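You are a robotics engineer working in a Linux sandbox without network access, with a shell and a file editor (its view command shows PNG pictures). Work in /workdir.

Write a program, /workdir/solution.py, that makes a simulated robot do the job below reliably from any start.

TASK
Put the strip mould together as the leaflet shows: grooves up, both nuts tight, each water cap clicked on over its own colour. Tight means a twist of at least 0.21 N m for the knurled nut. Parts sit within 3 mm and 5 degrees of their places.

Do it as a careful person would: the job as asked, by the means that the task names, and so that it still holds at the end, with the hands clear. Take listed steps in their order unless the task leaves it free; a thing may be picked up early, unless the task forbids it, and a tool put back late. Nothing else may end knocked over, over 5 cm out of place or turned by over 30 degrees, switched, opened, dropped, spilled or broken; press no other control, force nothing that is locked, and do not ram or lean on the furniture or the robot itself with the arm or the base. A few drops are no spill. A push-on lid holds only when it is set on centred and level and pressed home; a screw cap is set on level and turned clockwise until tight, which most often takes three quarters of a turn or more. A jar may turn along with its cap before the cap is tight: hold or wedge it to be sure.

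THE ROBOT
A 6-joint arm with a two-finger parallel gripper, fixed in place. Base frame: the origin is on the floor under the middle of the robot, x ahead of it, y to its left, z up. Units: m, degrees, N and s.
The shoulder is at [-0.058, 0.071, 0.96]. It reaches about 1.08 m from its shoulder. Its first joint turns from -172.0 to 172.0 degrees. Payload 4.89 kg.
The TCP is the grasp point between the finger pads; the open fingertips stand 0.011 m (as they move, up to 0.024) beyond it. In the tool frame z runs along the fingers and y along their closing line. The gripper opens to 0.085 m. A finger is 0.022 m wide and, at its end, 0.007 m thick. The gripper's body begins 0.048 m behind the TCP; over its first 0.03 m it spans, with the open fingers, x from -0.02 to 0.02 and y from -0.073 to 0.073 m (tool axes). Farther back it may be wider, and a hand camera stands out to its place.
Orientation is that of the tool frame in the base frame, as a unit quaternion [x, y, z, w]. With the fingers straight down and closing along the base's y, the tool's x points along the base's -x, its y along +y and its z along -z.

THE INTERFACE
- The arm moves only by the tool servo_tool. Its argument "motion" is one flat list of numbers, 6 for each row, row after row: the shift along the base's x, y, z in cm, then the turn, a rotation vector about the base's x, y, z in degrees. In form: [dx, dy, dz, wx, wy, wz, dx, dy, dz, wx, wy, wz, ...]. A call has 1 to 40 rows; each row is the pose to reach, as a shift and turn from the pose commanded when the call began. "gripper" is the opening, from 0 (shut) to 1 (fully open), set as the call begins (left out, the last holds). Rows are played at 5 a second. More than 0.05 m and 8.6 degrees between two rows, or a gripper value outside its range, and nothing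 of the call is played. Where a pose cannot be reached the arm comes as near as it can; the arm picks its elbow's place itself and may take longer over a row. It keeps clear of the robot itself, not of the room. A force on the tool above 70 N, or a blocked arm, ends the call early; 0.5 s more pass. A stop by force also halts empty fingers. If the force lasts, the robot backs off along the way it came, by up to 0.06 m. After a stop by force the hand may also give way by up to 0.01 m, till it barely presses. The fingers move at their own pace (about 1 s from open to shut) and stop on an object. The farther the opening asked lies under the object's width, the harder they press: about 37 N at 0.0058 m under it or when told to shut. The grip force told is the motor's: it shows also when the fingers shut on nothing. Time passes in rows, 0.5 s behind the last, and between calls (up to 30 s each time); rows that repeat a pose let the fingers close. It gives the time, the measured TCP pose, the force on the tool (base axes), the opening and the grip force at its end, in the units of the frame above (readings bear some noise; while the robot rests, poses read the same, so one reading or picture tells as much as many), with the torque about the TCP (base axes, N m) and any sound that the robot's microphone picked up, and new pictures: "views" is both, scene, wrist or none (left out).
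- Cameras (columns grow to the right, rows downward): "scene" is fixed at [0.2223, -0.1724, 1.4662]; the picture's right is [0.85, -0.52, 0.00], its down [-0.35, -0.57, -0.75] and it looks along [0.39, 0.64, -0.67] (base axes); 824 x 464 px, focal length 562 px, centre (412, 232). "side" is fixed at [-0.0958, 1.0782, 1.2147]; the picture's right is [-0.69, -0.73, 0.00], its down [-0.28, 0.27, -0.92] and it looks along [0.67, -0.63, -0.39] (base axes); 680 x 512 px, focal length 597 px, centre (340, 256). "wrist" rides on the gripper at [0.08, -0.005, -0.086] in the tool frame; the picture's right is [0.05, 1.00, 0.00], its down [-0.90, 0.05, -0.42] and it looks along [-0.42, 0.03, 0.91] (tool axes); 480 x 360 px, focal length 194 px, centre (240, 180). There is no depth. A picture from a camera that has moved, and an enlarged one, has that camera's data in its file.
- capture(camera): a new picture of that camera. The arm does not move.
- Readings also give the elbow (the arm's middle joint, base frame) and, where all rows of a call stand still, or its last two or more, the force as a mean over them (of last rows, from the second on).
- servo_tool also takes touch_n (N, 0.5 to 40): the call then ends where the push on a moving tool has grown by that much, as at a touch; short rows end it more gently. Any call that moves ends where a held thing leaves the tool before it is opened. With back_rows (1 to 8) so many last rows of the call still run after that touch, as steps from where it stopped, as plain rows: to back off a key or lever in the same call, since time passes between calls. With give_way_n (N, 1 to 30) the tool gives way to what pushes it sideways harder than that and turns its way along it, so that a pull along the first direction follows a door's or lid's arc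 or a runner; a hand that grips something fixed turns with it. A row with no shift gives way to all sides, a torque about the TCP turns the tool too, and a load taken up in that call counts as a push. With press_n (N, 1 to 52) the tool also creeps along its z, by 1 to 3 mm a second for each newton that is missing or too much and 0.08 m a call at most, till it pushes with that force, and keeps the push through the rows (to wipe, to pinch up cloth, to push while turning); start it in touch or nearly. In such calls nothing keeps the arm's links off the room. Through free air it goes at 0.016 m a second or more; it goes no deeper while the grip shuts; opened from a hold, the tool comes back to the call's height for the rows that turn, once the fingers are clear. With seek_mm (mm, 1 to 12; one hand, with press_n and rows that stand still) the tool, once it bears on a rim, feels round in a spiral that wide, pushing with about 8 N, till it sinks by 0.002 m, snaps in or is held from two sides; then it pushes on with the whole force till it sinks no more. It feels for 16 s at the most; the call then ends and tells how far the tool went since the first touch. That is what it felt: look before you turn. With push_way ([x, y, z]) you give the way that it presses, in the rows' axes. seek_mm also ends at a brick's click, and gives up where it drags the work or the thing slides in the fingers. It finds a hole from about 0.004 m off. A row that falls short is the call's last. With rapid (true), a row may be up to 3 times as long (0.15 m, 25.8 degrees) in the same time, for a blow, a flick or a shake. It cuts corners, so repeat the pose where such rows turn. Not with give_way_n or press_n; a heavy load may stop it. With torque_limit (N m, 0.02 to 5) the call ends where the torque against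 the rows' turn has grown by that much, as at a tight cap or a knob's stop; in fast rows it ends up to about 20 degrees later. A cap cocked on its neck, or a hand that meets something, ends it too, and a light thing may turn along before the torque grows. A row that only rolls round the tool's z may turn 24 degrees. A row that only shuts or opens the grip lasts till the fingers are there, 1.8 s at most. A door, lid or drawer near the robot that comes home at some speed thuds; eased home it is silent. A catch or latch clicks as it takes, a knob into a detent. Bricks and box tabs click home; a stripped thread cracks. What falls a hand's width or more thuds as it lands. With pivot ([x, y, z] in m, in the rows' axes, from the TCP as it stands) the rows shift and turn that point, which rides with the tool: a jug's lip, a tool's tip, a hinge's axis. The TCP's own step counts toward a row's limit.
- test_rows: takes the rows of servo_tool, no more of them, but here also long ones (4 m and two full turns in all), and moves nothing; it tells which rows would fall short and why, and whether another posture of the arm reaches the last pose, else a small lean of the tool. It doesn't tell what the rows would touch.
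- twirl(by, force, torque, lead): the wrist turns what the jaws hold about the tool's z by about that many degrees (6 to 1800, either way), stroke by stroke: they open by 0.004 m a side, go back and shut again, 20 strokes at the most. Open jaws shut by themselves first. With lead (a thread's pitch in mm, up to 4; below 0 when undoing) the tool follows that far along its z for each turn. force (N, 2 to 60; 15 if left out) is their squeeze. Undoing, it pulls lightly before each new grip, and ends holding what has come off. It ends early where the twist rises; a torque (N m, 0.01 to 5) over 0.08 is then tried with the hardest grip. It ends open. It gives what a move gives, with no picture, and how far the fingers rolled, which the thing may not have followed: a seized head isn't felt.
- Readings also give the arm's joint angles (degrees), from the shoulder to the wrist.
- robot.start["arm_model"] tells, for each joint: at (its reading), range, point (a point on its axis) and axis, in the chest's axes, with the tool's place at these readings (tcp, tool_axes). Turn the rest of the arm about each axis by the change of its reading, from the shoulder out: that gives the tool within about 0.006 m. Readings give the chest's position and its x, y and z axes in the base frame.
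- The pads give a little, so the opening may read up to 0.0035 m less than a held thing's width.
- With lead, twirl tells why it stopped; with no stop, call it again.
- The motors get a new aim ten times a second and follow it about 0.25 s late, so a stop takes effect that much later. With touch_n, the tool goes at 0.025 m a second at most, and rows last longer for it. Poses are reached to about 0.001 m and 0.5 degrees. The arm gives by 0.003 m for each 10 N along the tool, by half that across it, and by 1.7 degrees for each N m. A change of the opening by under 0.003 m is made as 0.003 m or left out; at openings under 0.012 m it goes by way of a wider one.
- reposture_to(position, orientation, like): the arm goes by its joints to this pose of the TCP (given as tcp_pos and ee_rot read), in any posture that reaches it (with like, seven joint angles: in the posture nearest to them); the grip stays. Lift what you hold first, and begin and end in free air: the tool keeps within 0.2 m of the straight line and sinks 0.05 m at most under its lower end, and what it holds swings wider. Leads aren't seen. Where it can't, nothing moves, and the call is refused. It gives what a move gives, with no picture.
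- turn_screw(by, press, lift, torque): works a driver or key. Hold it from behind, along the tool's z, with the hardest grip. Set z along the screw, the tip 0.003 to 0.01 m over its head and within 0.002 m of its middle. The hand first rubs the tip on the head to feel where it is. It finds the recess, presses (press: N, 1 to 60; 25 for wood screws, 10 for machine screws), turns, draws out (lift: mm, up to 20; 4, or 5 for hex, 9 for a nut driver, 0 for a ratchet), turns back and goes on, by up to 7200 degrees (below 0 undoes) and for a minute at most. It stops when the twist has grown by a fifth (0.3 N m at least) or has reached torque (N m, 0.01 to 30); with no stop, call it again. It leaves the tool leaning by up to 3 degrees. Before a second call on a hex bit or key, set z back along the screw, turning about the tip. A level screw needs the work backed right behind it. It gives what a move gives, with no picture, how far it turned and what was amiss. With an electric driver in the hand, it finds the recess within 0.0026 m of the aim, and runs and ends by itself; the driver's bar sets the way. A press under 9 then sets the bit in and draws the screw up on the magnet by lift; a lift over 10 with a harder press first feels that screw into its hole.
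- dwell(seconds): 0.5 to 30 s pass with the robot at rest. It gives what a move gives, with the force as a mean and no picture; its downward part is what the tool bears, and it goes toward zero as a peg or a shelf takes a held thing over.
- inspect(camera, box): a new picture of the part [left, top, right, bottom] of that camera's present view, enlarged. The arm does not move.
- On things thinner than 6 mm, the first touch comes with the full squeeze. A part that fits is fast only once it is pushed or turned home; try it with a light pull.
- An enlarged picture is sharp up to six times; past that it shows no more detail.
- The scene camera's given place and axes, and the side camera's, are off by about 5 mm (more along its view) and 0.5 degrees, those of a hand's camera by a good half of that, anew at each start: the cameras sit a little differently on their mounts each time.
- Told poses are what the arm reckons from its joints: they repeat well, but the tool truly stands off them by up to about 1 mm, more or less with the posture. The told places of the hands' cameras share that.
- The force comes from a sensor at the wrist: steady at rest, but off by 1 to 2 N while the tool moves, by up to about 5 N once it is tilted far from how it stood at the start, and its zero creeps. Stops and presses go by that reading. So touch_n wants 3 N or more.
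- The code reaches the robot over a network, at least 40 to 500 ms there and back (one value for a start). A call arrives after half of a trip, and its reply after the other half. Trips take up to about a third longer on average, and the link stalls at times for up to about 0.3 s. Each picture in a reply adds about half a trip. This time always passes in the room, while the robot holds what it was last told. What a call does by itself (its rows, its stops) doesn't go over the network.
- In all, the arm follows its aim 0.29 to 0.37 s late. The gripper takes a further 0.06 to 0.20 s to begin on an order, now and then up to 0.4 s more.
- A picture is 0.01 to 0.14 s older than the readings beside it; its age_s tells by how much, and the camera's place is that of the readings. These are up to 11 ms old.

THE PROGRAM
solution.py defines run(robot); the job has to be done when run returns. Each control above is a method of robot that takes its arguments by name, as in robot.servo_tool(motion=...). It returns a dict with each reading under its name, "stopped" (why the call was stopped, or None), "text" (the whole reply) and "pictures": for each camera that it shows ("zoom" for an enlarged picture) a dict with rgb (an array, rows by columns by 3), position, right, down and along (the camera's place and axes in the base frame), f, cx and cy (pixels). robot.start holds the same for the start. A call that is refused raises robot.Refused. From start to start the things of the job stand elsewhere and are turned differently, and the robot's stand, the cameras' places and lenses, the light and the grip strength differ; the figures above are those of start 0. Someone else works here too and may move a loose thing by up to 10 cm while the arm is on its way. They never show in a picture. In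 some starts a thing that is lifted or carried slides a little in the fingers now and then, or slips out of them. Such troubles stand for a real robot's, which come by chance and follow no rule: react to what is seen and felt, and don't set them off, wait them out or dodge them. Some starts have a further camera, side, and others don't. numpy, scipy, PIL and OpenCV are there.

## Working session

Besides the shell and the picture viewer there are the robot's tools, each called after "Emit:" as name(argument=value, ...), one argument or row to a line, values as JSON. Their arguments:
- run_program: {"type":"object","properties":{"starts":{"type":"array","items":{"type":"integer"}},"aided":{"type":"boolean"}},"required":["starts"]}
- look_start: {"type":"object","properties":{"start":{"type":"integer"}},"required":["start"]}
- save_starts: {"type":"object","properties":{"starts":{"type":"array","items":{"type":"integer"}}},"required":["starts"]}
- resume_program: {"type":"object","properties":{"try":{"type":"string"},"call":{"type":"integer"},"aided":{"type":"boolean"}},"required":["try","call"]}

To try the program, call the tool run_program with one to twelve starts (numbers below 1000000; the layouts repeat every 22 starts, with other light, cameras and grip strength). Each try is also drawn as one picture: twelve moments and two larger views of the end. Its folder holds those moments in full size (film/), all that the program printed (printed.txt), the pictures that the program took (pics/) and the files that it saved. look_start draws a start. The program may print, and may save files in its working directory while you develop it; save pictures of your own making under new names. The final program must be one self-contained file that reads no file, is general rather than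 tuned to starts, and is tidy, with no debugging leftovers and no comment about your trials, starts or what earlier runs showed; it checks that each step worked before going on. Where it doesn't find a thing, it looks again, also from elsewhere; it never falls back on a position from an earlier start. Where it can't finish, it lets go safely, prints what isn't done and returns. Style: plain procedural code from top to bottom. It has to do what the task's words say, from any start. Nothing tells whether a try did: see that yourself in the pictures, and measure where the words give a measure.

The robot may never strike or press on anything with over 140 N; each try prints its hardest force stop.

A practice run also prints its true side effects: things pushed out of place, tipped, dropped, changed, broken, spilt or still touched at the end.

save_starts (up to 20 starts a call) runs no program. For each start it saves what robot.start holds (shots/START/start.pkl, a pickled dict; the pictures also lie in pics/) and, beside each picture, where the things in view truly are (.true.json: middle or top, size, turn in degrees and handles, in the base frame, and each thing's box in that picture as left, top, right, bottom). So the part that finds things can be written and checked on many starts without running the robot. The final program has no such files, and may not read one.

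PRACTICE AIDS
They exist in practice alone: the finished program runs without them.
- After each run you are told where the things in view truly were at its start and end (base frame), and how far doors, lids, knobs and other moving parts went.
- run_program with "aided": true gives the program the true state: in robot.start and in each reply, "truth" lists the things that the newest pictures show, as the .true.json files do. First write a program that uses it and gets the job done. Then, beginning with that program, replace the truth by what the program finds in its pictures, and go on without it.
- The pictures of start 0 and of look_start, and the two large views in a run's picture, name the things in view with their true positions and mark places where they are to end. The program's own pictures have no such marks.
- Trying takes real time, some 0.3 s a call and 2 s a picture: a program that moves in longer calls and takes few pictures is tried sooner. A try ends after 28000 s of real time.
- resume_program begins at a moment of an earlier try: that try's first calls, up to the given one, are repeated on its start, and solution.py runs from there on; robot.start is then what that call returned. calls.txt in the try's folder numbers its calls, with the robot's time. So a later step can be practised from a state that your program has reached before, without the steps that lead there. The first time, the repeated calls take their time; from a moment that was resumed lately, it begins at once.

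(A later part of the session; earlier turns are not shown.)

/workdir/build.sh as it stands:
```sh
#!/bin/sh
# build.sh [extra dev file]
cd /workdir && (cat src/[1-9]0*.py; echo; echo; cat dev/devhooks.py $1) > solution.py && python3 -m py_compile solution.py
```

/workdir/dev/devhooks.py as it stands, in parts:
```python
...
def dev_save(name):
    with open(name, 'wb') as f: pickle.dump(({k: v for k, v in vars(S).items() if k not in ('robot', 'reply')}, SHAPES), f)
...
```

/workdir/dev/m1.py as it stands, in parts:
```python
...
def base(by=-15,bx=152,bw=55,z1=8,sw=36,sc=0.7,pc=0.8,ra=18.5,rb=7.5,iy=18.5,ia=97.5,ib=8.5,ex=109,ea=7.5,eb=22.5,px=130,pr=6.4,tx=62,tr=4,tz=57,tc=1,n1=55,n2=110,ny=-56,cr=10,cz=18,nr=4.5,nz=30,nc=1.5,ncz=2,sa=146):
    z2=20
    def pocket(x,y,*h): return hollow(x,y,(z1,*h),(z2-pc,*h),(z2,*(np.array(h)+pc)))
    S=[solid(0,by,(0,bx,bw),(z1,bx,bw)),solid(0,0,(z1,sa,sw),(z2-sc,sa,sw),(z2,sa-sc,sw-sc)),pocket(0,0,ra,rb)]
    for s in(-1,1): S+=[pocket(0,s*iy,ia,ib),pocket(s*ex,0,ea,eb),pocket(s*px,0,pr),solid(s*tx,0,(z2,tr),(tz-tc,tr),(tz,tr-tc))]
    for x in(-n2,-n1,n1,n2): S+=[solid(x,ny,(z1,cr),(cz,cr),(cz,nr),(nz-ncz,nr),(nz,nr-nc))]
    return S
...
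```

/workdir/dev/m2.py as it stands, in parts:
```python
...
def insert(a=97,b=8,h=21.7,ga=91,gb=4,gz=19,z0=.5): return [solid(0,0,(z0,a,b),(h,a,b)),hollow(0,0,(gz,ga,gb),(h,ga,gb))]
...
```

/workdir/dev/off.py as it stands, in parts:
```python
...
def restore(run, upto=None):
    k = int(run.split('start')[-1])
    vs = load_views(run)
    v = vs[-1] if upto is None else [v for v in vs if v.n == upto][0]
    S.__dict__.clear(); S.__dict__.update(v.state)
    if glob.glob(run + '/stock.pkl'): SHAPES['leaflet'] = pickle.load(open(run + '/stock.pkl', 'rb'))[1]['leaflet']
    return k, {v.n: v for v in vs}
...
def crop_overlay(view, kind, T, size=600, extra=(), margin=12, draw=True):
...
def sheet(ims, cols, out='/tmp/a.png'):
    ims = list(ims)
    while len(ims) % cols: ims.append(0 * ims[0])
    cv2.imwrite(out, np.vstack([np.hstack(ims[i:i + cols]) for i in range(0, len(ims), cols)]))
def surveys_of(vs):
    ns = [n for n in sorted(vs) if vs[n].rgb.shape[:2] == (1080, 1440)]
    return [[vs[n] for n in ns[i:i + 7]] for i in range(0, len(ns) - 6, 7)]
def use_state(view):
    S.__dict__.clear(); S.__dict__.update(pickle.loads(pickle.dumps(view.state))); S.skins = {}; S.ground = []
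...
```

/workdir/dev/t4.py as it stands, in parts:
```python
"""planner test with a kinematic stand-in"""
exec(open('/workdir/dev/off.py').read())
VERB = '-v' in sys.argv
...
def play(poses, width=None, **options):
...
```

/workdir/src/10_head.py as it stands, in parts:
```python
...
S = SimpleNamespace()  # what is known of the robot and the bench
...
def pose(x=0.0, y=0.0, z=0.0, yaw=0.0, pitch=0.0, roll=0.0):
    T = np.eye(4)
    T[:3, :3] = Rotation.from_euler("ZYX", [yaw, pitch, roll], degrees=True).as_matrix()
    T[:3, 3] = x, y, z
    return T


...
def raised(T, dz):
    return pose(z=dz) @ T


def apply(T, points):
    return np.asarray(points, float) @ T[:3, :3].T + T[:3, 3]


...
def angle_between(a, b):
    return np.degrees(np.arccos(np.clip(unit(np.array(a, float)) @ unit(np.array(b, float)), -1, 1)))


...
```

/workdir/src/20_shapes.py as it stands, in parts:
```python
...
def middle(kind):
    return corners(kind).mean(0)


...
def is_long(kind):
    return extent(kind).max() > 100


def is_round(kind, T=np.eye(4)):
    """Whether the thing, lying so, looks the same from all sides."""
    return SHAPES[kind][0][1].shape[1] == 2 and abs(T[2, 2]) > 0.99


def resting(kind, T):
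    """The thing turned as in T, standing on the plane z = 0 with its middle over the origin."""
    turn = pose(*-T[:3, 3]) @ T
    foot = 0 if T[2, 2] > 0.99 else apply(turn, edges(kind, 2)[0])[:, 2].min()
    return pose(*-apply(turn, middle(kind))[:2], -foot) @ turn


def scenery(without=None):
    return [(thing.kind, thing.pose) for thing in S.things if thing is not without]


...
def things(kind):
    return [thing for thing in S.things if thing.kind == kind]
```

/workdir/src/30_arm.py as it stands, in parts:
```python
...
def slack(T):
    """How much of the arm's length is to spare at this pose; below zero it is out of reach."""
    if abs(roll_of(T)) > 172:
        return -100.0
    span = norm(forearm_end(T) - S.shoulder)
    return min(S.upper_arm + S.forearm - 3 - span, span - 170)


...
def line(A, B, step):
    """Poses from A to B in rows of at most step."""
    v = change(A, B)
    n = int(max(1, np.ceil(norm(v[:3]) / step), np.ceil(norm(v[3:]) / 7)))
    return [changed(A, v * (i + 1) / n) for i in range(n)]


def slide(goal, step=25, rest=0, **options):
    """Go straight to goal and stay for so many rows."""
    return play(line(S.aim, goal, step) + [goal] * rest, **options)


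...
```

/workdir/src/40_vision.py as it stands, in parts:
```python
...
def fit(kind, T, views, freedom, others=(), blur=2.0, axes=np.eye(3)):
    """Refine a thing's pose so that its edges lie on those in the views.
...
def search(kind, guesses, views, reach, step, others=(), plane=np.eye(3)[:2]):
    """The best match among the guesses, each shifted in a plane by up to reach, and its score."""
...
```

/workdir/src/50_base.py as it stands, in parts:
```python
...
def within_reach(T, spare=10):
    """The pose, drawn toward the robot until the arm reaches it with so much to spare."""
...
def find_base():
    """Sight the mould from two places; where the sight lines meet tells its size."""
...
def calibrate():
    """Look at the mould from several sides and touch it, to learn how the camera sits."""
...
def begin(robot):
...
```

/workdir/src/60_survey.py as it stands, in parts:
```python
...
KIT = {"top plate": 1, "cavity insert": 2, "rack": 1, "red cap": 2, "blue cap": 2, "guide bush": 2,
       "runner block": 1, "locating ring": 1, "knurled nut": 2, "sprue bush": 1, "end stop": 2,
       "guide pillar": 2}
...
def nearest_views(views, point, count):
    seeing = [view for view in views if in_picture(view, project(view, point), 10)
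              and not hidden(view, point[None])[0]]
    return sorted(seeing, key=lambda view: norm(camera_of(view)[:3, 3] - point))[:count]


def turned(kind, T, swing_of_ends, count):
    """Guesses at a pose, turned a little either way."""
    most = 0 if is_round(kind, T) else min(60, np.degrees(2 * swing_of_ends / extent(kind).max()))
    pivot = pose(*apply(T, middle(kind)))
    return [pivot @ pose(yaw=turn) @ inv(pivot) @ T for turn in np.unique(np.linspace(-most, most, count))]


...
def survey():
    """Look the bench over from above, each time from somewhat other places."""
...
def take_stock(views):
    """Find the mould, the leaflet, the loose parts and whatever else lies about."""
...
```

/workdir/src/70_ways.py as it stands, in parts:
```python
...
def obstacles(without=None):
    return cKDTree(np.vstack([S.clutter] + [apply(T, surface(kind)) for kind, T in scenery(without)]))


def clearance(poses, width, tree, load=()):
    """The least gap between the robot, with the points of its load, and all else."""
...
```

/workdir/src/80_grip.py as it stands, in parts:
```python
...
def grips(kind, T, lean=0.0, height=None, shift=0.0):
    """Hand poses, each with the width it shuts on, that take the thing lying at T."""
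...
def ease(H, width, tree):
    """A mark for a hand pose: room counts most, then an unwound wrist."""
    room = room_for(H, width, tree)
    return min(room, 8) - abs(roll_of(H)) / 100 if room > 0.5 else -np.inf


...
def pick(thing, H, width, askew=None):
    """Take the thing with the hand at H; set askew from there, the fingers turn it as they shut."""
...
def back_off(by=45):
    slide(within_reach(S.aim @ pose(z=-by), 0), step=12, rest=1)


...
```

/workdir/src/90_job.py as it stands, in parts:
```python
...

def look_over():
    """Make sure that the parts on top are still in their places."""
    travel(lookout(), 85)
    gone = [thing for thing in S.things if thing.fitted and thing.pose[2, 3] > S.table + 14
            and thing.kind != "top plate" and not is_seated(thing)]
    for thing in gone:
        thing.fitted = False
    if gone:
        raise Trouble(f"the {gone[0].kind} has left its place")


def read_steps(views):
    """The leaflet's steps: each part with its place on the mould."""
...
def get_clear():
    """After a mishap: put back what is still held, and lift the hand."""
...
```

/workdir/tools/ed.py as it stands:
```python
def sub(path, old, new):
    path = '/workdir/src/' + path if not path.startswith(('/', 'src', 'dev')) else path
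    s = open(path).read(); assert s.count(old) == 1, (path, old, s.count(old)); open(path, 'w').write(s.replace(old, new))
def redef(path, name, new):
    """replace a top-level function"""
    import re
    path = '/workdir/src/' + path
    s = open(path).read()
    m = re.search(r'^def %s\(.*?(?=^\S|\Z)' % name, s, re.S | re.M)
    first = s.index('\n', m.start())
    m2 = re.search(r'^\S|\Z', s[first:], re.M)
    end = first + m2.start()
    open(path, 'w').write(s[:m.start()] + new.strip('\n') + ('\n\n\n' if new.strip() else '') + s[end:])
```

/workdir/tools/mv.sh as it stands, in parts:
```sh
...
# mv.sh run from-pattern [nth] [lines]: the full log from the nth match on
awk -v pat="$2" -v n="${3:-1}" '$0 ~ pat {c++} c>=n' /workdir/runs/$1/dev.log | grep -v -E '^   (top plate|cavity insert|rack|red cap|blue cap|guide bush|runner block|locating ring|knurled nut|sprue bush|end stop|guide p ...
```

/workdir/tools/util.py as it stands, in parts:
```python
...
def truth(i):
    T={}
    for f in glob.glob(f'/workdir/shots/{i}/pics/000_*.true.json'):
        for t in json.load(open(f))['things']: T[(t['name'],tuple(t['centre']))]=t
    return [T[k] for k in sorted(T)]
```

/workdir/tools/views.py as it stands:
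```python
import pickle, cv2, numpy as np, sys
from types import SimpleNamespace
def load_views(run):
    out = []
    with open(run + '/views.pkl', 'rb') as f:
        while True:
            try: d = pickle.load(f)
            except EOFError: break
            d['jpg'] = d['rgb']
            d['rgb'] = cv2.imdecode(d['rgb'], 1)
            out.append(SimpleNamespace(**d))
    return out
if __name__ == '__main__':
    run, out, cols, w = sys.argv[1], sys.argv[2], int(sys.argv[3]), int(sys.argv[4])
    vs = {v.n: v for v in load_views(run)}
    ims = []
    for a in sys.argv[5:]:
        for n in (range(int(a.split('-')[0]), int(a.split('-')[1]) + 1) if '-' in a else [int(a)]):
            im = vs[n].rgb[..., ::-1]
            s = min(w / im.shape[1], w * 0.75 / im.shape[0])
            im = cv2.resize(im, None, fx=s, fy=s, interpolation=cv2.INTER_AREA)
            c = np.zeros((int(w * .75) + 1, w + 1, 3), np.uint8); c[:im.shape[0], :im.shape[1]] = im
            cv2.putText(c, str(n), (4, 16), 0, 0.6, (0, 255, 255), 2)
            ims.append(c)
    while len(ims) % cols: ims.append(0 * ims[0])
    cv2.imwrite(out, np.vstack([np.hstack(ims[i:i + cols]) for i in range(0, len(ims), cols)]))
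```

```bash
cd /workdir && python3 - <<'EOF'
import sys; sys.path.insert(0,'tools')
import util
for t in util.truth(0)[:4]: print(t)
from ed import *
sub('90_job.py', '''            look_over()
    look_over()
''', '''            look_over()
    look_over()
    back_off(80)
''')
EOF
grep -h -B3 -A3 "leaves\|left the\|slipped" runs/014_*/dev.log runs/012_*/dev.log | grep mv | grep -i "stopped" | sed 's/  */ /g' | cut -c1-330
```

```text
{'name': 'blue water cap', 'centre': [0.457, 0.515, 0.745], 'size': [0.016, 0.016, 0.018], 'yaw': -88.0, 'tilt': 0, 'foot_top_z': [0.736, 0.754], 'box': [318, 261, 328, 274]}
{'name': 'cavity insert', 'centre': [0.514, 0.697, 0.747], 'size': [0.194, 0.016, 0.022], 'yaw': 13.0, 'tilt': 0, 'foot_top_z': [0.736, 0.758], 'box': [267, 176, 351, 229]}
{'name': 'cavity insert', 'centre': [0.61, 0.792, 0.747], 'size': [0.194, 0.016, 0.022], 'yaw': 1.0, 'tilt': 0, 'foot_top_z': [0.736, 0.758], 'box': [291, 145, 374, 184]}
{'name': 'end stop', 'centre': [0.499, 0.816, 0.747], 'size': [0.014, 0.044, 0.022], 'yaw': 135.0, 'tilt': 0, 'foot_top_z': [0.736, 0.758], 'box': [275, 164, 290, 184]}
 mv t=612 n=21 {} p [ 311. -177.6 88.1] err [ 311.21 -177.2 0.03 -0.06 -0.37 -22.87] F [-0.1 -0.2 0.5] T [ 0.04 0. -0.02] w 12.9 g 1 stopped in row 6: the held thing left the tool; the commanded pose is now the measured one
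 mv t=203 n=20 {} p [-225.4 29.7 85.4] err [-226.28 47.62 19.43 -0.18 0.17 -74.76] F [ 0.6 0.1 -0.5] T [-0.02 0.11 0. ] w 0.0 g 20 stopped in row 4: the held thing left the tool; the commanded pose is now the measured one
 mv t=192 n=22 {} p [-233. 27.9 111.8] err [-232.94 8.9 44.68 0.09 0.27 -89.1 ] F [-0.3 -0.5 -0.1] T [ 0.05 -0.07 -0.01] w 0.0 g 31 stopped in row 6: the held thing left the tool; the commanded pose is now the measured one
 mv t=290 n=22 {} p [-236.4 28.7 106.4] err [-236.44 9.41 38.78 0. 0.18 -90.55] F [-0.6 -0.1 -0.3] T [ 0.01 -0.1 -0.01] w 0.0 g 33 stopped in row 4: the held thing left the tool; the commanded pose is now the measured one
 mv t=264 n=17 {} p [-201.5 -174.3 51.2] err [-201.92 -154.93 -16.26 0. 0. -55.97] F [-0.6 -0.3 1. ] T [ 0.04 -0.06 -0.02] w 0.0 g 19 stopped in row 1: the held thing left the tool; the commanded pose is now the measured one
```

```bash
cd /workdir && cat > dev/e9.py <<'EOF'
def run(robot):
    begin(robot); find_base(); calibrate()
    views = survey(); take_stock(views); S.steps = read_steps(views)
    rng = np.random.default_rng(int(S.scale * 1e6))
    seen = set()
    for thing in list(S.things):
        kind = thing.kind
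        if kind in ('base', 'leaflet', 'rack', 'top plate'): continue
        tilt = kind in seen or (KIT[kind] == 1 and rng.random() < 0.6)
        seen.add(kind)
        tree = obstacles(thing)
        gs = [(ease(H, w + 12, tree) + (w / 5 if tilt and kind in ('end stop', 'runner block') else -w / 15), H, w) for H, w in grips(kind, thing.pose)]
        e, H, w = max(gs, key=lambda g: g[0])
        if e == -np.inf or (inv(S.base) @ thing.pose)[1, 3] > 40: continue
        try:
            pick(thing, H, w); S.failed = []
            up = raised(S.aim, 35 if tilt else 50)
            slide(up)
            if kind == 'guide pillar':
                up = pose(*S.base[:3, 0] * 30) @ up; slide(up)
            if tilt:
                opts = [up @ pose(z=20) @ pose(**{ax: a}) @ pose(z=-20) for a in (50, -50) for ax in (['roll'] if is_long(kind) else ['pitch'])]
                T = max(opts, key=lambda T: min(slack(T), clearance([T], 60, tree)))
                if min(slack(T), clearance([T], 60, tree)) > 5: slide(T, rest=2)
                else: tilt = False
            goal = pose(*-S.base[:3, 0] * np.sign((inv(S.base) @ up)[0, 3]) * 15) @ S.aim
            play(line(S.aim, goal, 5) + [goal] * 8, width=S.width + 30)
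            S.held = None
            thing.pose = pose(*(S.hand[:2, 3] - thing.pose[:2, 3])) @ thing.pose
            slide(within_reach(raised(up, 70)), rest=1)
            r = robot.capture(camera='wrist')
            ts = [t for t in r['truth'] if t['name'].split()[-1] == kind.split()[-1]]
            t = min(ts, key=lambda t: norm(np.array(t['centre'][:2]) * 1000 - goal[:2, 3])) if ts else None
            print(kind, 'tilted' if tilt else 'plain', t and (t['tilt'], round(t['centre'][2] * 1000 - S.table), round(norm(np.array(t['centre'][:2]) * 1000 - goal[:2, 3]))))
        except Trouble as t:
            print(kind, t); get_clear()
    dev_save('state.pkl')
    print('clock', S.reply['clock'])
    truth = []
    _mosaic = mosaic
    def mos(*a):
        v = _mosaic(*a); truth.extend(robot.capture(camera='wrist')['truth']); return v
    globals()['mosaic'] = mos
    views = survey()
    pickle.dump(truth, open('truth.pkl', 'wb'))
    dev_save('stock.pkl')
EOF
./build.sh dev/e9.py
```

```text
(no output)
```

Emit:
run_program(
  starts=[0,3,12,16],
  aided=true,
)

```text
start 0: the program ran to its end; ended at 370 s after 323 calls; force stops 0; side effects: pillar was dropped, not set down; picture: runs/018_start0/film.png
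truly, at the start (base frame, m): mould base middle [0.678, 0.551, 0.764], turned -81.0 degrees; guide pillar middle [0.709, 0.32, 0.768], turned 48.0 degrees; cavity insert middle [0.514, 0.697, 0.747], turned 13.0 degrees; end stop middle [0.499, 0.816, 0.747], turned 135.0 degrees; guide bush middle [0.818, 0.283, 0.746], turned 88.0 degrees; guide pillar middle [0.754, 0.32, 0.768], turned -172.0 degrees; cavity insert middle [0.61, 0.792, 0.747], turned 1.0 degrees; end stop middle [0.636, 0.24, 0.747], turned -35.0 degrees; guide bush middle [0.5, 0.221, 0.746], turned 93.0 degrees; runner block middle [0.601, 0.153, 0.747], turned -165.0 degrees; top plate middle [0.557, 0.523, 0.742], turned -79.0 degrees; sprue bush middle [0.508, 0.152, 0.747], turned -14.0 degrees; locating ring middle [0.513, 0.325, 0.74], turned -64.0 degrees; knurled nut middle [0.509, 0.426, 0.743], turned 128.0 degrees; knurled nut middle [0.686, 0.839, 0.743], turned -16.0 degrees; blue water cap middle [0.457, 0.515, 0.745], turned -88.0 degrees
truly, at the end (base frame, m): 
cavity insert tilted (90, 9, 49)
red cap tilted (0, 10, 425)
blue cap plain (0, 10, 15)
blue cap tilted (0, 10, 240)
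guide bush tilted None
runner block tilted None
locating ring tilted None
knurled nut tilted None
sprue bush plain None
end stop plain None
guide pillar plain None
guide pillar tilted None
clock 336.6

start 3: the program ran to its end; ended at 375 s after 350 calls; force stops 0; side effects: cavity was dropped, not set down; picture: runs/018_start3/film.png
truly, at the start (base frame, m): mould base middle [0.672, 0.312, 0.772], turned -93.0 degrees; guide pillar middle [0.627, 0.086, 0.775], turned -98.0 degrees; cavity insert middle [0.599, 0.562, 0.754], turned 30.0 degrees; end stop middle [0.615, 0.678, 0.754], turned -171.0 degrees; guide bush middle [0.532, -0.014, 0.753], turned 14.0 degrees; guide pillar middle [0.672, 0.08, 0.775], turned -98.0 degrees; cavity insert middle [0.465, 0.474, 0.754], turned -90.0 degrees; end stop middle [0.74, 0.738, 0.754], turned 26.0 degrees; guide bush middle [0.742, 0.033, 0.753], turned 108.0 degrees; runner block middle [0.502, 0.717, 0.754], turned 104.0 degrees; top plate middle [0.516, 0.322, 0.749], turned -92.0 degrees; sprue bush middle [0.582, -0.043, 0.754], turned -99.0 degrees; locating ring middle [0.517, 0.087, 0.748], turned -162.0 degrees; knurled nut middle [0.472, -0.009, 0.751], turned 166.0 degrees; knurled nut middle [0.501, -0.074, 0.751], turned -90.0 degrees; blue water cap middle [0.566, 0.179, 0.752], turned 6.0 degrees
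truly, at the end (base frame, m): mould base middle [0.672, 0.312, 0.772], turned -93.0 degrees; guide pillar middle [0.619, 0.049, 0.76], turned -137.0 degrees; cavity insert middle [0.589, 0.58, 0.751], turned 30.0 degrees; end stop middle [0.615, 0.678, 0.754], turned -173.0 degrees; guide bush middle [0.525, -0.009, 0.753], turned 19.0 degrees; guide pillar middle [0.633, 0.027, 0.749], turned -160.0 degrees; cavity insert middle [0.465, 0.471, 0.754], turned -90.0 degrees; end stop middle [0.74, 0.738, 0.754], turned 26.0 degrees; guide bush middle [0.742, 0.033, 0.753], turned 108.0 degrees; runner block middle [0.495, 0.704, 0.75], turned 99.0 degrees; top plate middle [0.516, 0.322, 0.749], turned -92.0 degrees; sprue bush middle [0.608, -0.05, 0.754], turned -115.0 degrees; locating ring middle [0.537, 0.089, 0.748], turned -175.0 degrees; knurled nut middle [0.46, -0.003, 0.751], turned -172.0 degrees; knurled nut middle [0.501, -0.073, 0.751], turned -87.0 degrees; blue water cap middle [0.566, 0.179, 0.752], turned -1.0 degrees
cavity insert plain (0, 11, 12)
cavity insert tilted (90, 8, 49)
red cap tilted (0, 9, 206)
blue cap plain (0, 9, 16)
blue cap tilted (0, 9, 128)
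guide bush tilted (0, 10, 24)
runner block tilted (90, 7, 11)
locating ring tilted (0, 5, 37)
knurled nut plain (0, 8, 14)
knurled nut tilted (0, 8, 28)
sprue bush tilted (180, 11, 20)
end stop plain (0, 11, 15)
guide pillar plain (62, 18, 21)
guide pillar tilted (64, 17, 41)
clock 348.9

start 12: the program ran to its end; ended at 384 s after 302 calls; force stops 0; side effects: pillar was dropped, not set down; picture: runs/018_start12/film.png
truly, at the start (base frame, m): mould base middle [0.676, 0.466, 0.759], turned -74.0 degrees; guide pillar middle [0.704, 0.259, 0.763], turned 33.0 degrees; cavity insert middle [0.605, 0.657, 0.742], turned 5.0 degrees; end stop middle [0.478, 0.848, 0.742], turned -10.0 degrees; guide bush middle [0.852, 0.206, 0.741], turned 49.0 degrees; guide pillar middle [0.748, 0.258, 0.763], turned 38.0 degrees; cavity insert middle [0.678, 0.753, 0.742], turned 13.0 degrees; end stop middle [0.527, 0.869, 0.742], turned 26.0 degrees; guide bush middle [0.72, 0.196, 0.741], turned 6.0 degrees; runner block middle [0.913, 0.148, 0.742], turned 117.0 degrees; top plate middle [0.546, 0.408, 0.737], turned -80.0 degrees; sprue bush middle [0.786, 0.158, 0.742], turned -147.0 degrees; locating ring middle [0.555, 0.213, 0.736], turned -11.0 degrees; knurled nut middle [0.514, 0.177, 0.739], turned -87.0 degrees; knurled nut middle [0.546, 0.111, 0.739], turned 45.0 degrees; blue water cap middle [0.512, 0.804, 0.74], turned -60.0 degrees
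truly, at the end (base frame, m): mould base middle [0.676, 0.466, 0.759], turned -74.0 degrees; guide pillar middle [0.689, 0.229, 0.751], turned -173.0 degrees; cavity insert middle [0.605, 0.656, 0.742], turned 5.0 degrees; end stop middle [0.478, 0.848, 0.742], turned -10.0 degrees; guide bush middle [0.852, 0.206, 0.741], turned 49.0 degrees; guide pillar middle [0.751, 0.229, 0.751], turned 8.0 degrees; cavity insert middle [0.678, 0.753, 0.742], turned 13.0 degrees; end stop middle [0.527, 0.869, 0.742], turned 26.0 degrees; guide bush middle [0.707, 0.19, 0.743], turned -113.0 degrees; runner block middle [0.913, 0.148, 0.742], turned 117.0 degrees; top plate middle [0.546, 0.408, 0.737], turned -80.0 degrees; sprue bush middle [0.756, 0.16, 0.742], turned -58.0 degrees; locating ring middle [0.552, 0.215, 0.736], turned -10.0 degrees; knurled nut middle [0.527, 0.176, 0.739], turned -75.0 degrees; knurled nut middle [0.545, 0.107, 0.739], turned 46.0 degrees; blue water cap middle [0.512, 0.804, 0.74], turned -60.0 degrees
cavity insert plain (0, 11, 14)
red cap tilted (0, 9, 659)
blue cap plain (0, 9, 611)
guide bush tilted (83, 12, 16)
locating ring plain (0, 5, 12)
knurled nut plain (0, 8, 19)
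knurled nut tilted (0, 8, 36)
sprue bush tilted (180, 11, 16)
guide pillar plain (55, 20, 14)
guide pillar tilted (123, 20, 12)
clock 331.2

start 16: the program ran to its end; ended at 405 s after 375 calls; force stops 0; side effects: pillar on the floor; bush was dropped, not set down; picture: runs/018_start16/film.png
truly, at the start (base frame, m): mould base middle [0.616, 0.363, 0.766], turned -84.0 degrees; guide pillar middle [0.632, 0.147, 0.77], turned 149.0 degrees; cavity insert middle [0.517, 0.548, 0.749], turned -7.0 degrees; end stop middle [0.425, 0.488, 0.749], turned 51.0 degrees; guide bush middle [0.525, 0.198, 0.748], turned 122.0 degrees; guide pillar middle [0.673, 0.133, 0.77], turned 93.0 degrees; cavity insert middle [0.617, 0.609, 0.749], turned 3.0 degrees; end stop middle [0.467, 0.646, 0.749], turned 26.0 degrees; guide bush middle [0.443, 0.017, 0.748], turned 180.0 degrees; runner block middle [0.613, 0.037, 0.749], turned -144.0 degrees; top plate middle [0.479, 0.383, 0.744], turned -101.0 degrees; sprue bush middle [0.525, 0.121, 0.749], turned 80.0 degrees; locating ring middle [0.795, 0.054, 0.743], turned -85.0 degrees; knurled nut middle [0.462, 0.178, 0.746], turned -126.0 degrees; knurled nut middle [0.67, 0.0, 0.746], turned 7.0 degrees; blue water cap middle [0.504, 0.758, 0.747], turned -37.0 degrees
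truly, at the end (base frame, m): 
cavity insert plain (0, 11, 15)
cavity insert tilted (90, 8, 49)
red cap plain (0, 9, 677)
red cap tilted (0, 9, 719)
blue cap plain (0, 9, 14)
blue cap tilted (0, 9, 665)
guide bush plain (90, 12, 29)
guide bush tilted (0, 10, 27)
runner block tilted (90, 7, 5)
knurled nut plain None
knurled nut tilted None
sprue bush tilted None
end stop plain None
end stop tilted None
guide pillar plain None
guide pillar tilted None
clock 378.6
```

```bash
cd /workdir && cat > dev/t16.py <<'EOF'
exec(open('/workdir/dev/off.py').read())
VERB = '-v' in sys.argv
def dev(*a):
    if VERB or a[0].startswith('STOCK'): print('   ', *[round(float(x),2) if isinstance(x,(float,np.floating)) else x for x in a])
ims = []
for k in [int(a) for a in sys.argv[1:] if a.isdigit()]:
    run_ = '/workdir/runs/018_start%d' % k
    _, vs = restore(run_)
    views = surveys_of(vs)[-1]
    use_state(views[-1]); S.failed = []; S.upset = set(KIT) - {'rack', 'top plate'}
    truth = {}
    for t in pickle.load(open(run_ + '/truth.pkl', 'rb')): truth[(t['name'], tuple(np.round(t['centre'], 2)))] = t
    t0 = time.time()
    take_stock(views)
    print(k, 'time', round(time.time() - t0))
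    B = inv(S.base)
    for t in truth.values():
        c = np.array(t['centre']) * 1000
        kind = t['name'].replace(' water', '')
        if kind not in KIT: continue
        th = min(things(kind), key=lambda th: norm(apply(th.pose, middle(kind)) - c), default=None)
        d = th and norm(apply(th.pose, middle(kind)) - c)
        tilt = th and angle_between(th.pose[:3, 2], [0, 0, 1])
        if t['tilt'] > 3 or th is None or d > 4 or tilt > 3:
            print('  ', kind, apply(B, c).round(), 'true tilt', t['tilt'], '->', th and (round(d), round(tilt)))
            v = nearest_views(views, c, 1)
            if v: ims.append(crop_overlay(v[0], kind, th.pose if th and d < 20 else pose(*c - middle(kind)), 260, margin=25, draw=bool(th and d < 20)))
sheet(ims, 6)
EOF
python3 dev/t16.py 0 3 12 16 | sed 's/np.float64//g' | cut -c1-250
```

```text
    STOCK lacking {'sprue bush': 1, 'guide pillar': 1} [('cavity insert', (0.0)), ('runner block', (0.0)), ('guide pillar', (0.0))]
0 time 59
    STOCK lacking {'guide pillar': 2} [('cavity insert', (0.0)), ('blue cap', (0.0)), ('runner block', (0.0))]
3 time 51
   guide pillar [266. -55.  17.] true tilt 64 -> None
   cavity insert [-263. -111.    8.] true tilt 90 -> (1, 90)
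   guide pillar [287. -40.   6.] true tilt 90 -> None
   runner block [-382. -211.    7.] true tilt 90 -> (2, 90)
   sprue bush [365. -61.  11.] true tilt 180 -> (1, 0)
    STOCK lacking {'red cap': 1, 'guide bush': 1, 'guide pillar': 1} [('sprue bush', (-1.0))]
12 time 57
   guide pillar [231. -66.  20.] true tilt 123 -> (399, 0)
   guide pillar [248.  -6.  20.] true tilt 55 -> (346, 0)
   guide bush [274. -59.  12.] true tilt 90 -> (146, 0)
   sprue bush [316. -20.  11.] true tilt 180 -> (1, 180)
    STOCK lacking {'guide bush': 1, 'guide pillar': 1} [('cavity insert', (0.0)), ('runner block', (0.0)), ('sprue bush', (-1.0)), ('guide pillar', (0.0))]
16 time 74
```

View /tmp/a.png

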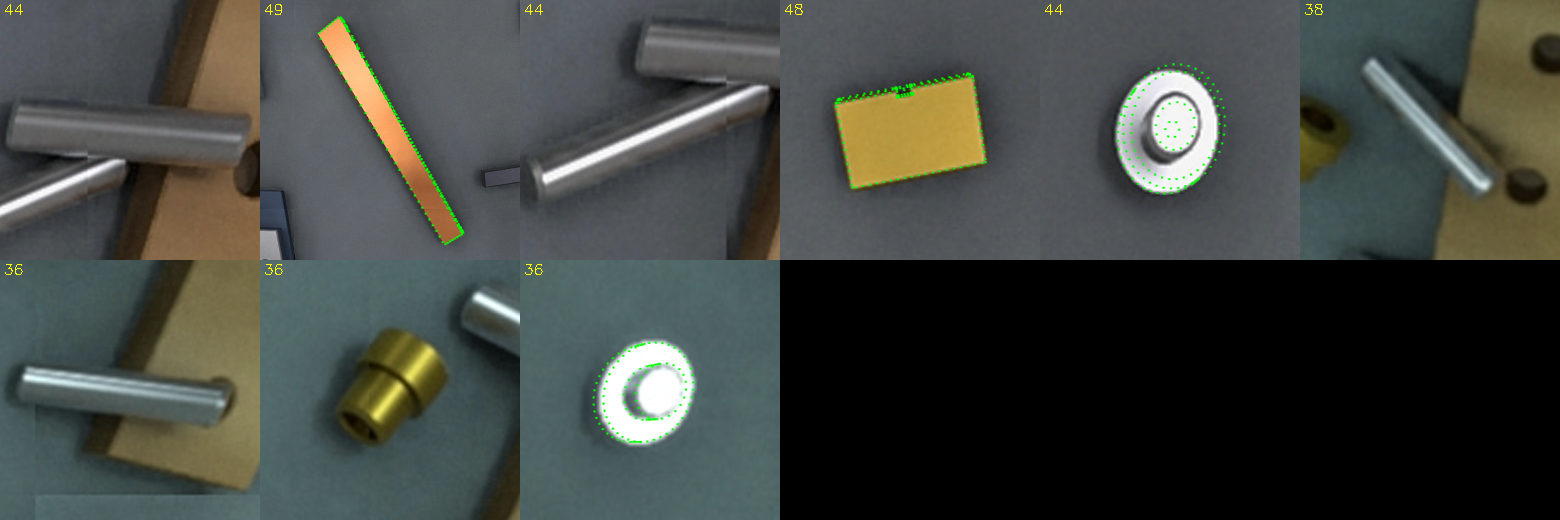

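```bash
cd /workdir && (python3 dev/t16.py 12 -v | sed 's/np.float64//g' | grep -E "guide bush|red cap|sprue|pillar" | awk '{ if ($4 > 0.22 || $1=="pillars") print }' | cut -c1-120) ; python3 - <<'EOF'
exec(open('/workdir/dev/off.py').read())
ims=[]
for k in (0,16):
    _, vs = restore('/workdir/runs/018_start%d' % k)
    views = surveys_of(vs)[-1]; use_state(views[-1])
    ims.append(cv2.resize(views[1].rgb[:800,100:1300,::-1], None, fx=0.65, fy=0.65, interpolation=cv2.INTER_AREA))
sheet(ims, 2)
EOF
```

```text
    red cap 0.89 0.65 [386. 157.] 0.81
    red cap 0.98 0.24 [ 334. -166.] 0.38
    red cap 0.83 0.25 [ 520. -387.] 0.37
    red cap 0.38 0.26 [ 520. -387.] 0.33
    guide bush 0.91 0.65 [338.  86.] 0.83
    guide bush 0.79 0.26 [314. -62.] 0.46
    guide bush 0.72 0.23 [416. 131.] 0.33
    sprue bush 0.64 0.29 [357. -20.] 0.42
    sprue bush 0.65 0.25 [-399.  -52.] 0.34
    sprue bush 0.67 0.24 [-372.  -48.] 0.32
    sprue bush 0.67 0.23 [-369. -111.] 0.3
    pillars [0.17, 0.18, 0.18]
    guide pillar 0.42 0.59 [175. 322.] 0.56
    guide pillar 0.72 0.25 [-474.   -6.] 0.41
    guide pillar 0.71 0.25 [-519.   55.] 0.36
    guide pillar 0.45 0.25 [-474.   -6.] 0.34
    guide pillar 0.42 0.24 [-617.   77.] 0.33
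    guide pillar 0.46 0.24 [-522.  120.] 0.32
    red cap 0.9 0.3 [ 327. -165.] 0.49
    red cap 0.9 0.27 [ 344. -167.] 0.46
    red cap 0.75 0.33 [ 527. -391.] 0.39
    red cap 0.98 0.23 [ 333. -166.] 0.37
    red cap 0.77 0.26 [ 511. -381.] 0.37
    red cap 0.83 0.27 [ 519. -387.] 0.36
    red cap 0.21 0.41 [ 530. -385.] 0.3
    guide bush 0.79 0.27 [314. -58.] 0.45
    guide bush 0.16 0.41 [336.  89.] 0.4
    guide bush 0.19 0.25 [326. 101.] 0.36
    guide bush 0.85 0.25 [322. -68.] 0.34
    guide bush 0.18 0.25 [341.  81.] 0.29
    guide bush 0.25 0.29 [420. 125.] 0.17
    sprue bush 0.64 0.5 [356. -20.] 0.58
    sprue bush 0.62 0.33 [-521.   76.] 0.48
    sprue bush 0.6 0.36 [-522.   58.] 0.47
    sprue bush 0.34 0.37 [-597.  146.] 0.45
    sprue bush 0.59 0.34 [-526.  102.] 0.44
    sprue bush 0.61 0.34 [-495.   70.] 0.43
    sprue bush 0.44 0.33 [-624.   63.] 0.42
    guide pillar 0.79 0.38 [-516.   21.] 0.53
    guide pillar 0.72 0.32 [-419.   24.] 0.53
    guide pillar 0.72 0.32 [-369.   48.] 0.53
    guide pillar 0.79 0.38 [-469.   -9.] 0.53
    guide pillar 0.71 0.31 [-569.  144.] 0.51
    guide pillar 0.71 0.31 [-519.  120.] 0.51
    guide pillar 0.74 0.32 [-560.   80.] 0.48
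    STOCK lacking {'red cap': 1, 'guide bush': 1, 'guide pillar': 1} [('sprue bush', (-1.0))]
```

View /tmp/a.png

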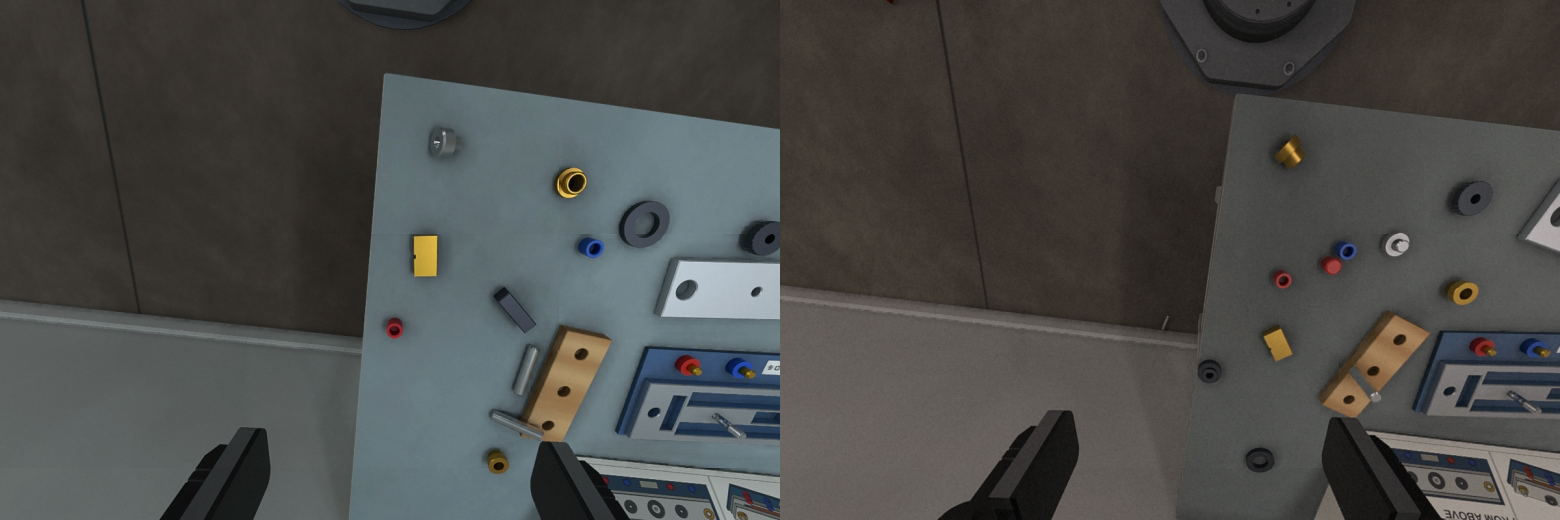

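```bash
cd /workdir && cat > dev/t17.py <<'EOF'
exec(open('/workdir/dev/off.py').read())
def dev(*a): pass
def faces(kind, point, views, nv=3):
    near = nearest_views(views, point, nv); out = []
    for roll in (0, 180, 90) + (72, 58) * is_round(kind):
        rest = resting(kind, pose(roll=roll))
        guesses = [pose(*point[:2], S.table, yaw) @ rest for yaw in ([0] if is_round(kind, rest) else range(0, 360, 10))]
        T = search(kind, guesses, near, 18, 1.5, scenery())[0]
        T = search(kind, turned(kind, T, 3, 7), near, 2, 1, scenery())[0]
        lying = is_round(kind) and not is_round(kind, T)
        T, score = fit(kind, T, near, [3, 3, 3 * lying, 5 * lying, 5 * lying, 0 if is_round(kind, T) else 5], scenery(), 2 if lying else 1)
        out.append((score, roll, T))
    return out
cases = {12: [('guide bush', 274, -59), ('red cap', 290, -166), ('guide pillar', 231, -66), ('guide pillar', 248, -6), ('sprue bush', 316, -20), ('guide bush', 298, 86), ('red cap', 346, 157)],
         3: [('guide pillar', 266, -55), ('guide pillar', 287, -40), ('sprue bush', 365, -61), ('runner block', -382, -211)]}
ims = []
for k, cs in cases.items():
    _, vs = restore('/workdir/runs/018_start%d' % k)
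    views = surveys_of(vs)[-1]; use_state(views[-1])
    S.things = [t for t in S.things if t.kind in ('base', 'leaflet', 'rack')]
    for kind, x, y in cs:
        p = apply(S.base, [x + 5, y - 6, 10]); t0 = time.time()
        out = faces(kind, p, views)
        print(k, kind, [(r, round(float(s), 2), round(angle_between(T[:3,2],[0,0,1]))) for s, r, T in out], round(time.time() - t0, 1))
        T = max(out, key=lambda o: o[0])[2]
        for v in nearest_views(views, p, 3)[:3 if len(ims) < 9 else 1]: ims.append(crop_overlay(v, kind, T, 230, margin=25))
sheet(ims, 6)
EOF
python3 dev/t17.py
```

```text
Traceback (most recent call last):
  File "/workdir/dev/t17.py", line 23, in <module>
    out = faces(kind, p, views)
  File "/workdir/dev/t17.py", line 5, in faces
    for roll in (0, 180, 90) + (72, 58) * is_round(kind):
                               ~~~~~~~~~^~~~~~~~~~~~~~~~
TypeError: can't multiply sequence by non-int of type 'numpy.bool'
```

View /tmp/a.png

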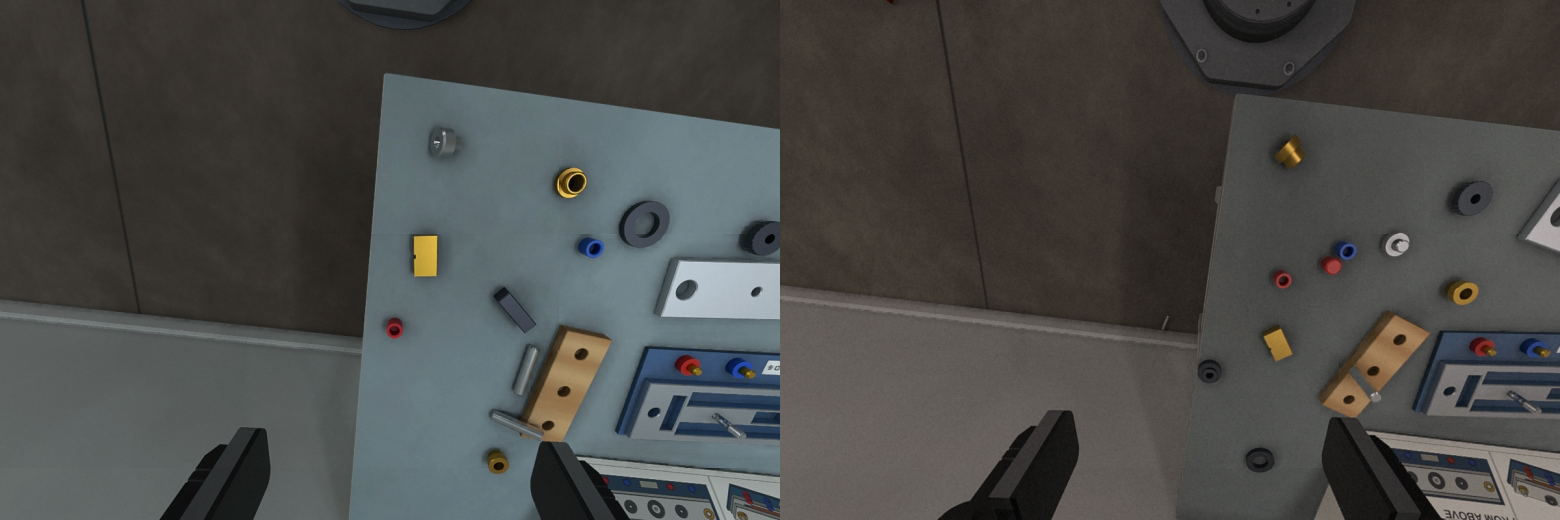

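```bash
cd /workdir && sed -i 's/(72, 58) \* is_round(kind)/(72, 58) * bool(is_round(kind))/' dev/t17.py && python3 dev/t17.py
```

```text
12 guide bush [(0, 0.27, 0), (180, 0.29, 180), (90, 0.67, 91), (72, 0.3, 75), (58, 0.28, 66)] 2.3
12 red cap [(0, 0.23, 0), (180, 0.24, 180), (90, 0.62, 90), (72, 0.37, 64), (58, 0.3, 63)] 1.6
12 guide pillar [(0, 0.12, 0), (180, 0.12, 180), (90, 0.3, 95), (72, 0.35, 64), (58, 0.48, 58)] 2.1
12 guide pillar [(0, 0.14, 0), (180, 0.14, 180), (90, 0.4, 95), (72, 0.35, 68), (58, 0.55, 55)] 2.2
12 sprue bush [(0, 0.3, 0), (180, 0.51, 180), (90, 0.3, 97), (72, 0.28, 88), (58, 0.36, 32)] 2.5
12 guide bush [(0, 0.64, 0), (180, 0.3, 180), (90, 0.29, 97), (72, 0.32, 69), (58, 0.44, 40)] 2.4
12 red cap [(0, 0.65, 0), (180, 0.54, 180), (90, 0.53, 104), (72, 0.53, 80), (58, 0.43, 49)] 1.2
3 guide pillar [(0, 0.21, 0), (180, 0.21, 180), (90, 0.43, 98), (72, 0.62, 64), (58, 0.61, 64)] 2.3
3 guide pillar [(0, 0.21, 0), (180, 0.21, 180), (90, 0.35, 101), (72, 0.29, 71), (58, 0.31, 56)] 2.0
3 sprue bush [(0, 0.34, 0), (180, 0.57, 180), (90, 0.24, 98), (72, 0.34, 78), (58, 0.33, 35)] 2.4
3 runner block [(0, 0.21, 0), (180, 0.29, 180), (90, 0.51, 90)] 2.7
```

View /tmp/a.png

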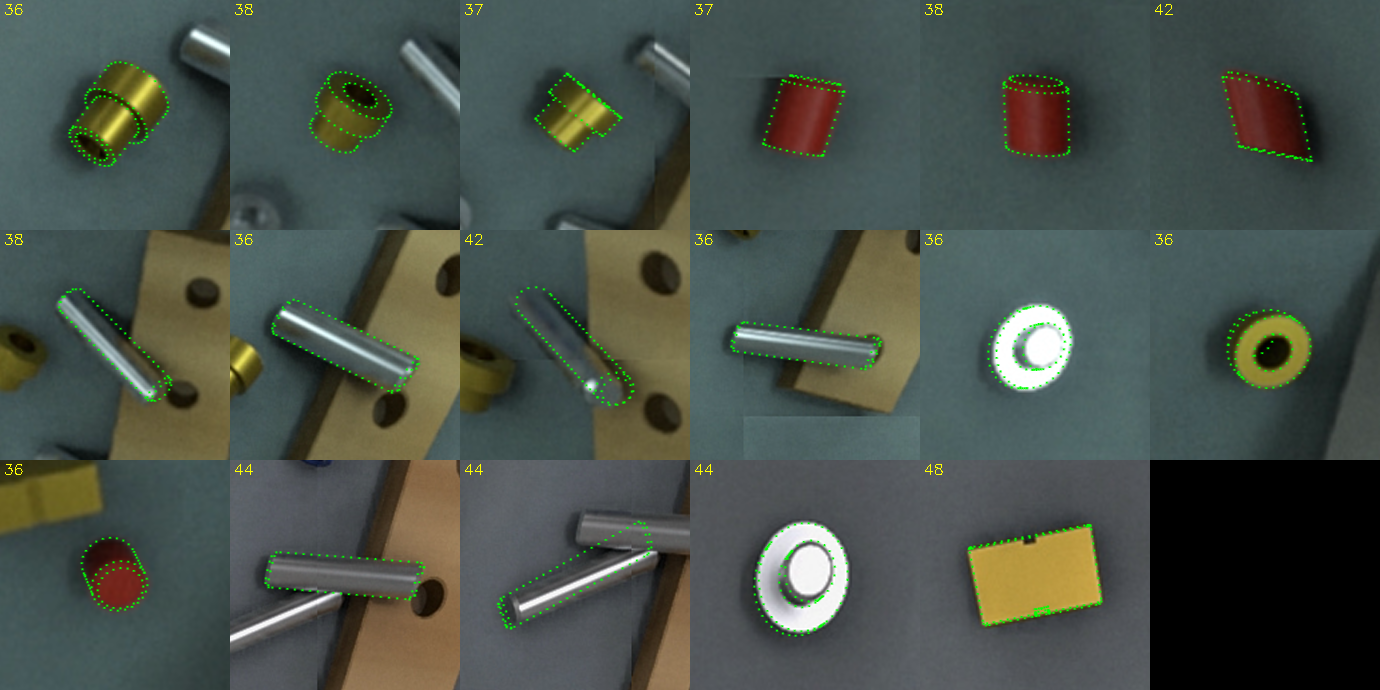

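```bash
cd /workdir && wc -l src/* && ls runs | tail -5 && sed -n '/^def look_over/,$p' src/90_job.py | head -30
```

```text
   78 src/10_head.py
  134 src/20_shapes.py
  157 src/30_arm.py
  241 src/40_vision.py
  150 src/50_base.py
  217 src/60_survey.py
   71 src/70_ways.py
  203 src/80_grip.py
  260 src/90_job.py
 1511 total
017_start14
018_start0
018_start12
018_start16
018_start3
def look_over():
    """Make sure that the parts on top are still in their places."""
    travel(lookout(), 85)
    gone = [thing for thing in S.things if thing.fitted and thing.pose[2, 3] > S.table + 14
            and thing.kind != "top plate" and not is_seated(thing)]
    for thing in gone:
        thing.fitted = False
    if gone:
        raise Trouble(f"the {gone[0].kind} has left its place")


def read_steps(views):
    """The leaflet's steps: each part with its place on the mould."""
    places = [("runner block", 0, 0, 8), ("cavity insert", 0, 19, 8), ("cavity insert", 0, -19, 8),
              ("end stop", -109, 0, 8), ("end stop", 109, 0, 8),
              ("guide pillar", -130, 0, 8), ("guide pillar", 130, 0, 8), ("top plate", 0, 0, 30),
              ("guide bush", -130, 0, 31), ("guide bush", 130, 0, 31), ("sprue bush", 0, 0, 31),
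              ("locating ring", 0, 0, 42), ("knurled nut", -62, 0, 42), ("knurled nut", 62, 0, 42)]
    for x, y in NIPPLES:
        collar = apply(S.base, [apply(pose(x, y, 18, yaw), [7, 0, 0]) * S.scale for yaw in range(0, 360, 30)])
        red, _, blue = np.median([sample(view.rgb, project(view, collar))
                                  for view in nearest_views(views, collar[0], 3)], axis=(0, 1))
        places.append(("red cap" if red > blue else "blue cap", x, y, 18.5))
    return [(kind, pose(*np.array(at) * S.scale, yaw=90 * (kind == "end stop"))) for kind, *at in places]


def open_steps():
    return [(kind, place) for kind, place in S.steps if not any(
        thing.fitted and norm(change(S.base @ place, thing.pose)[:3]) < 5 for thing in things(kind))]
```

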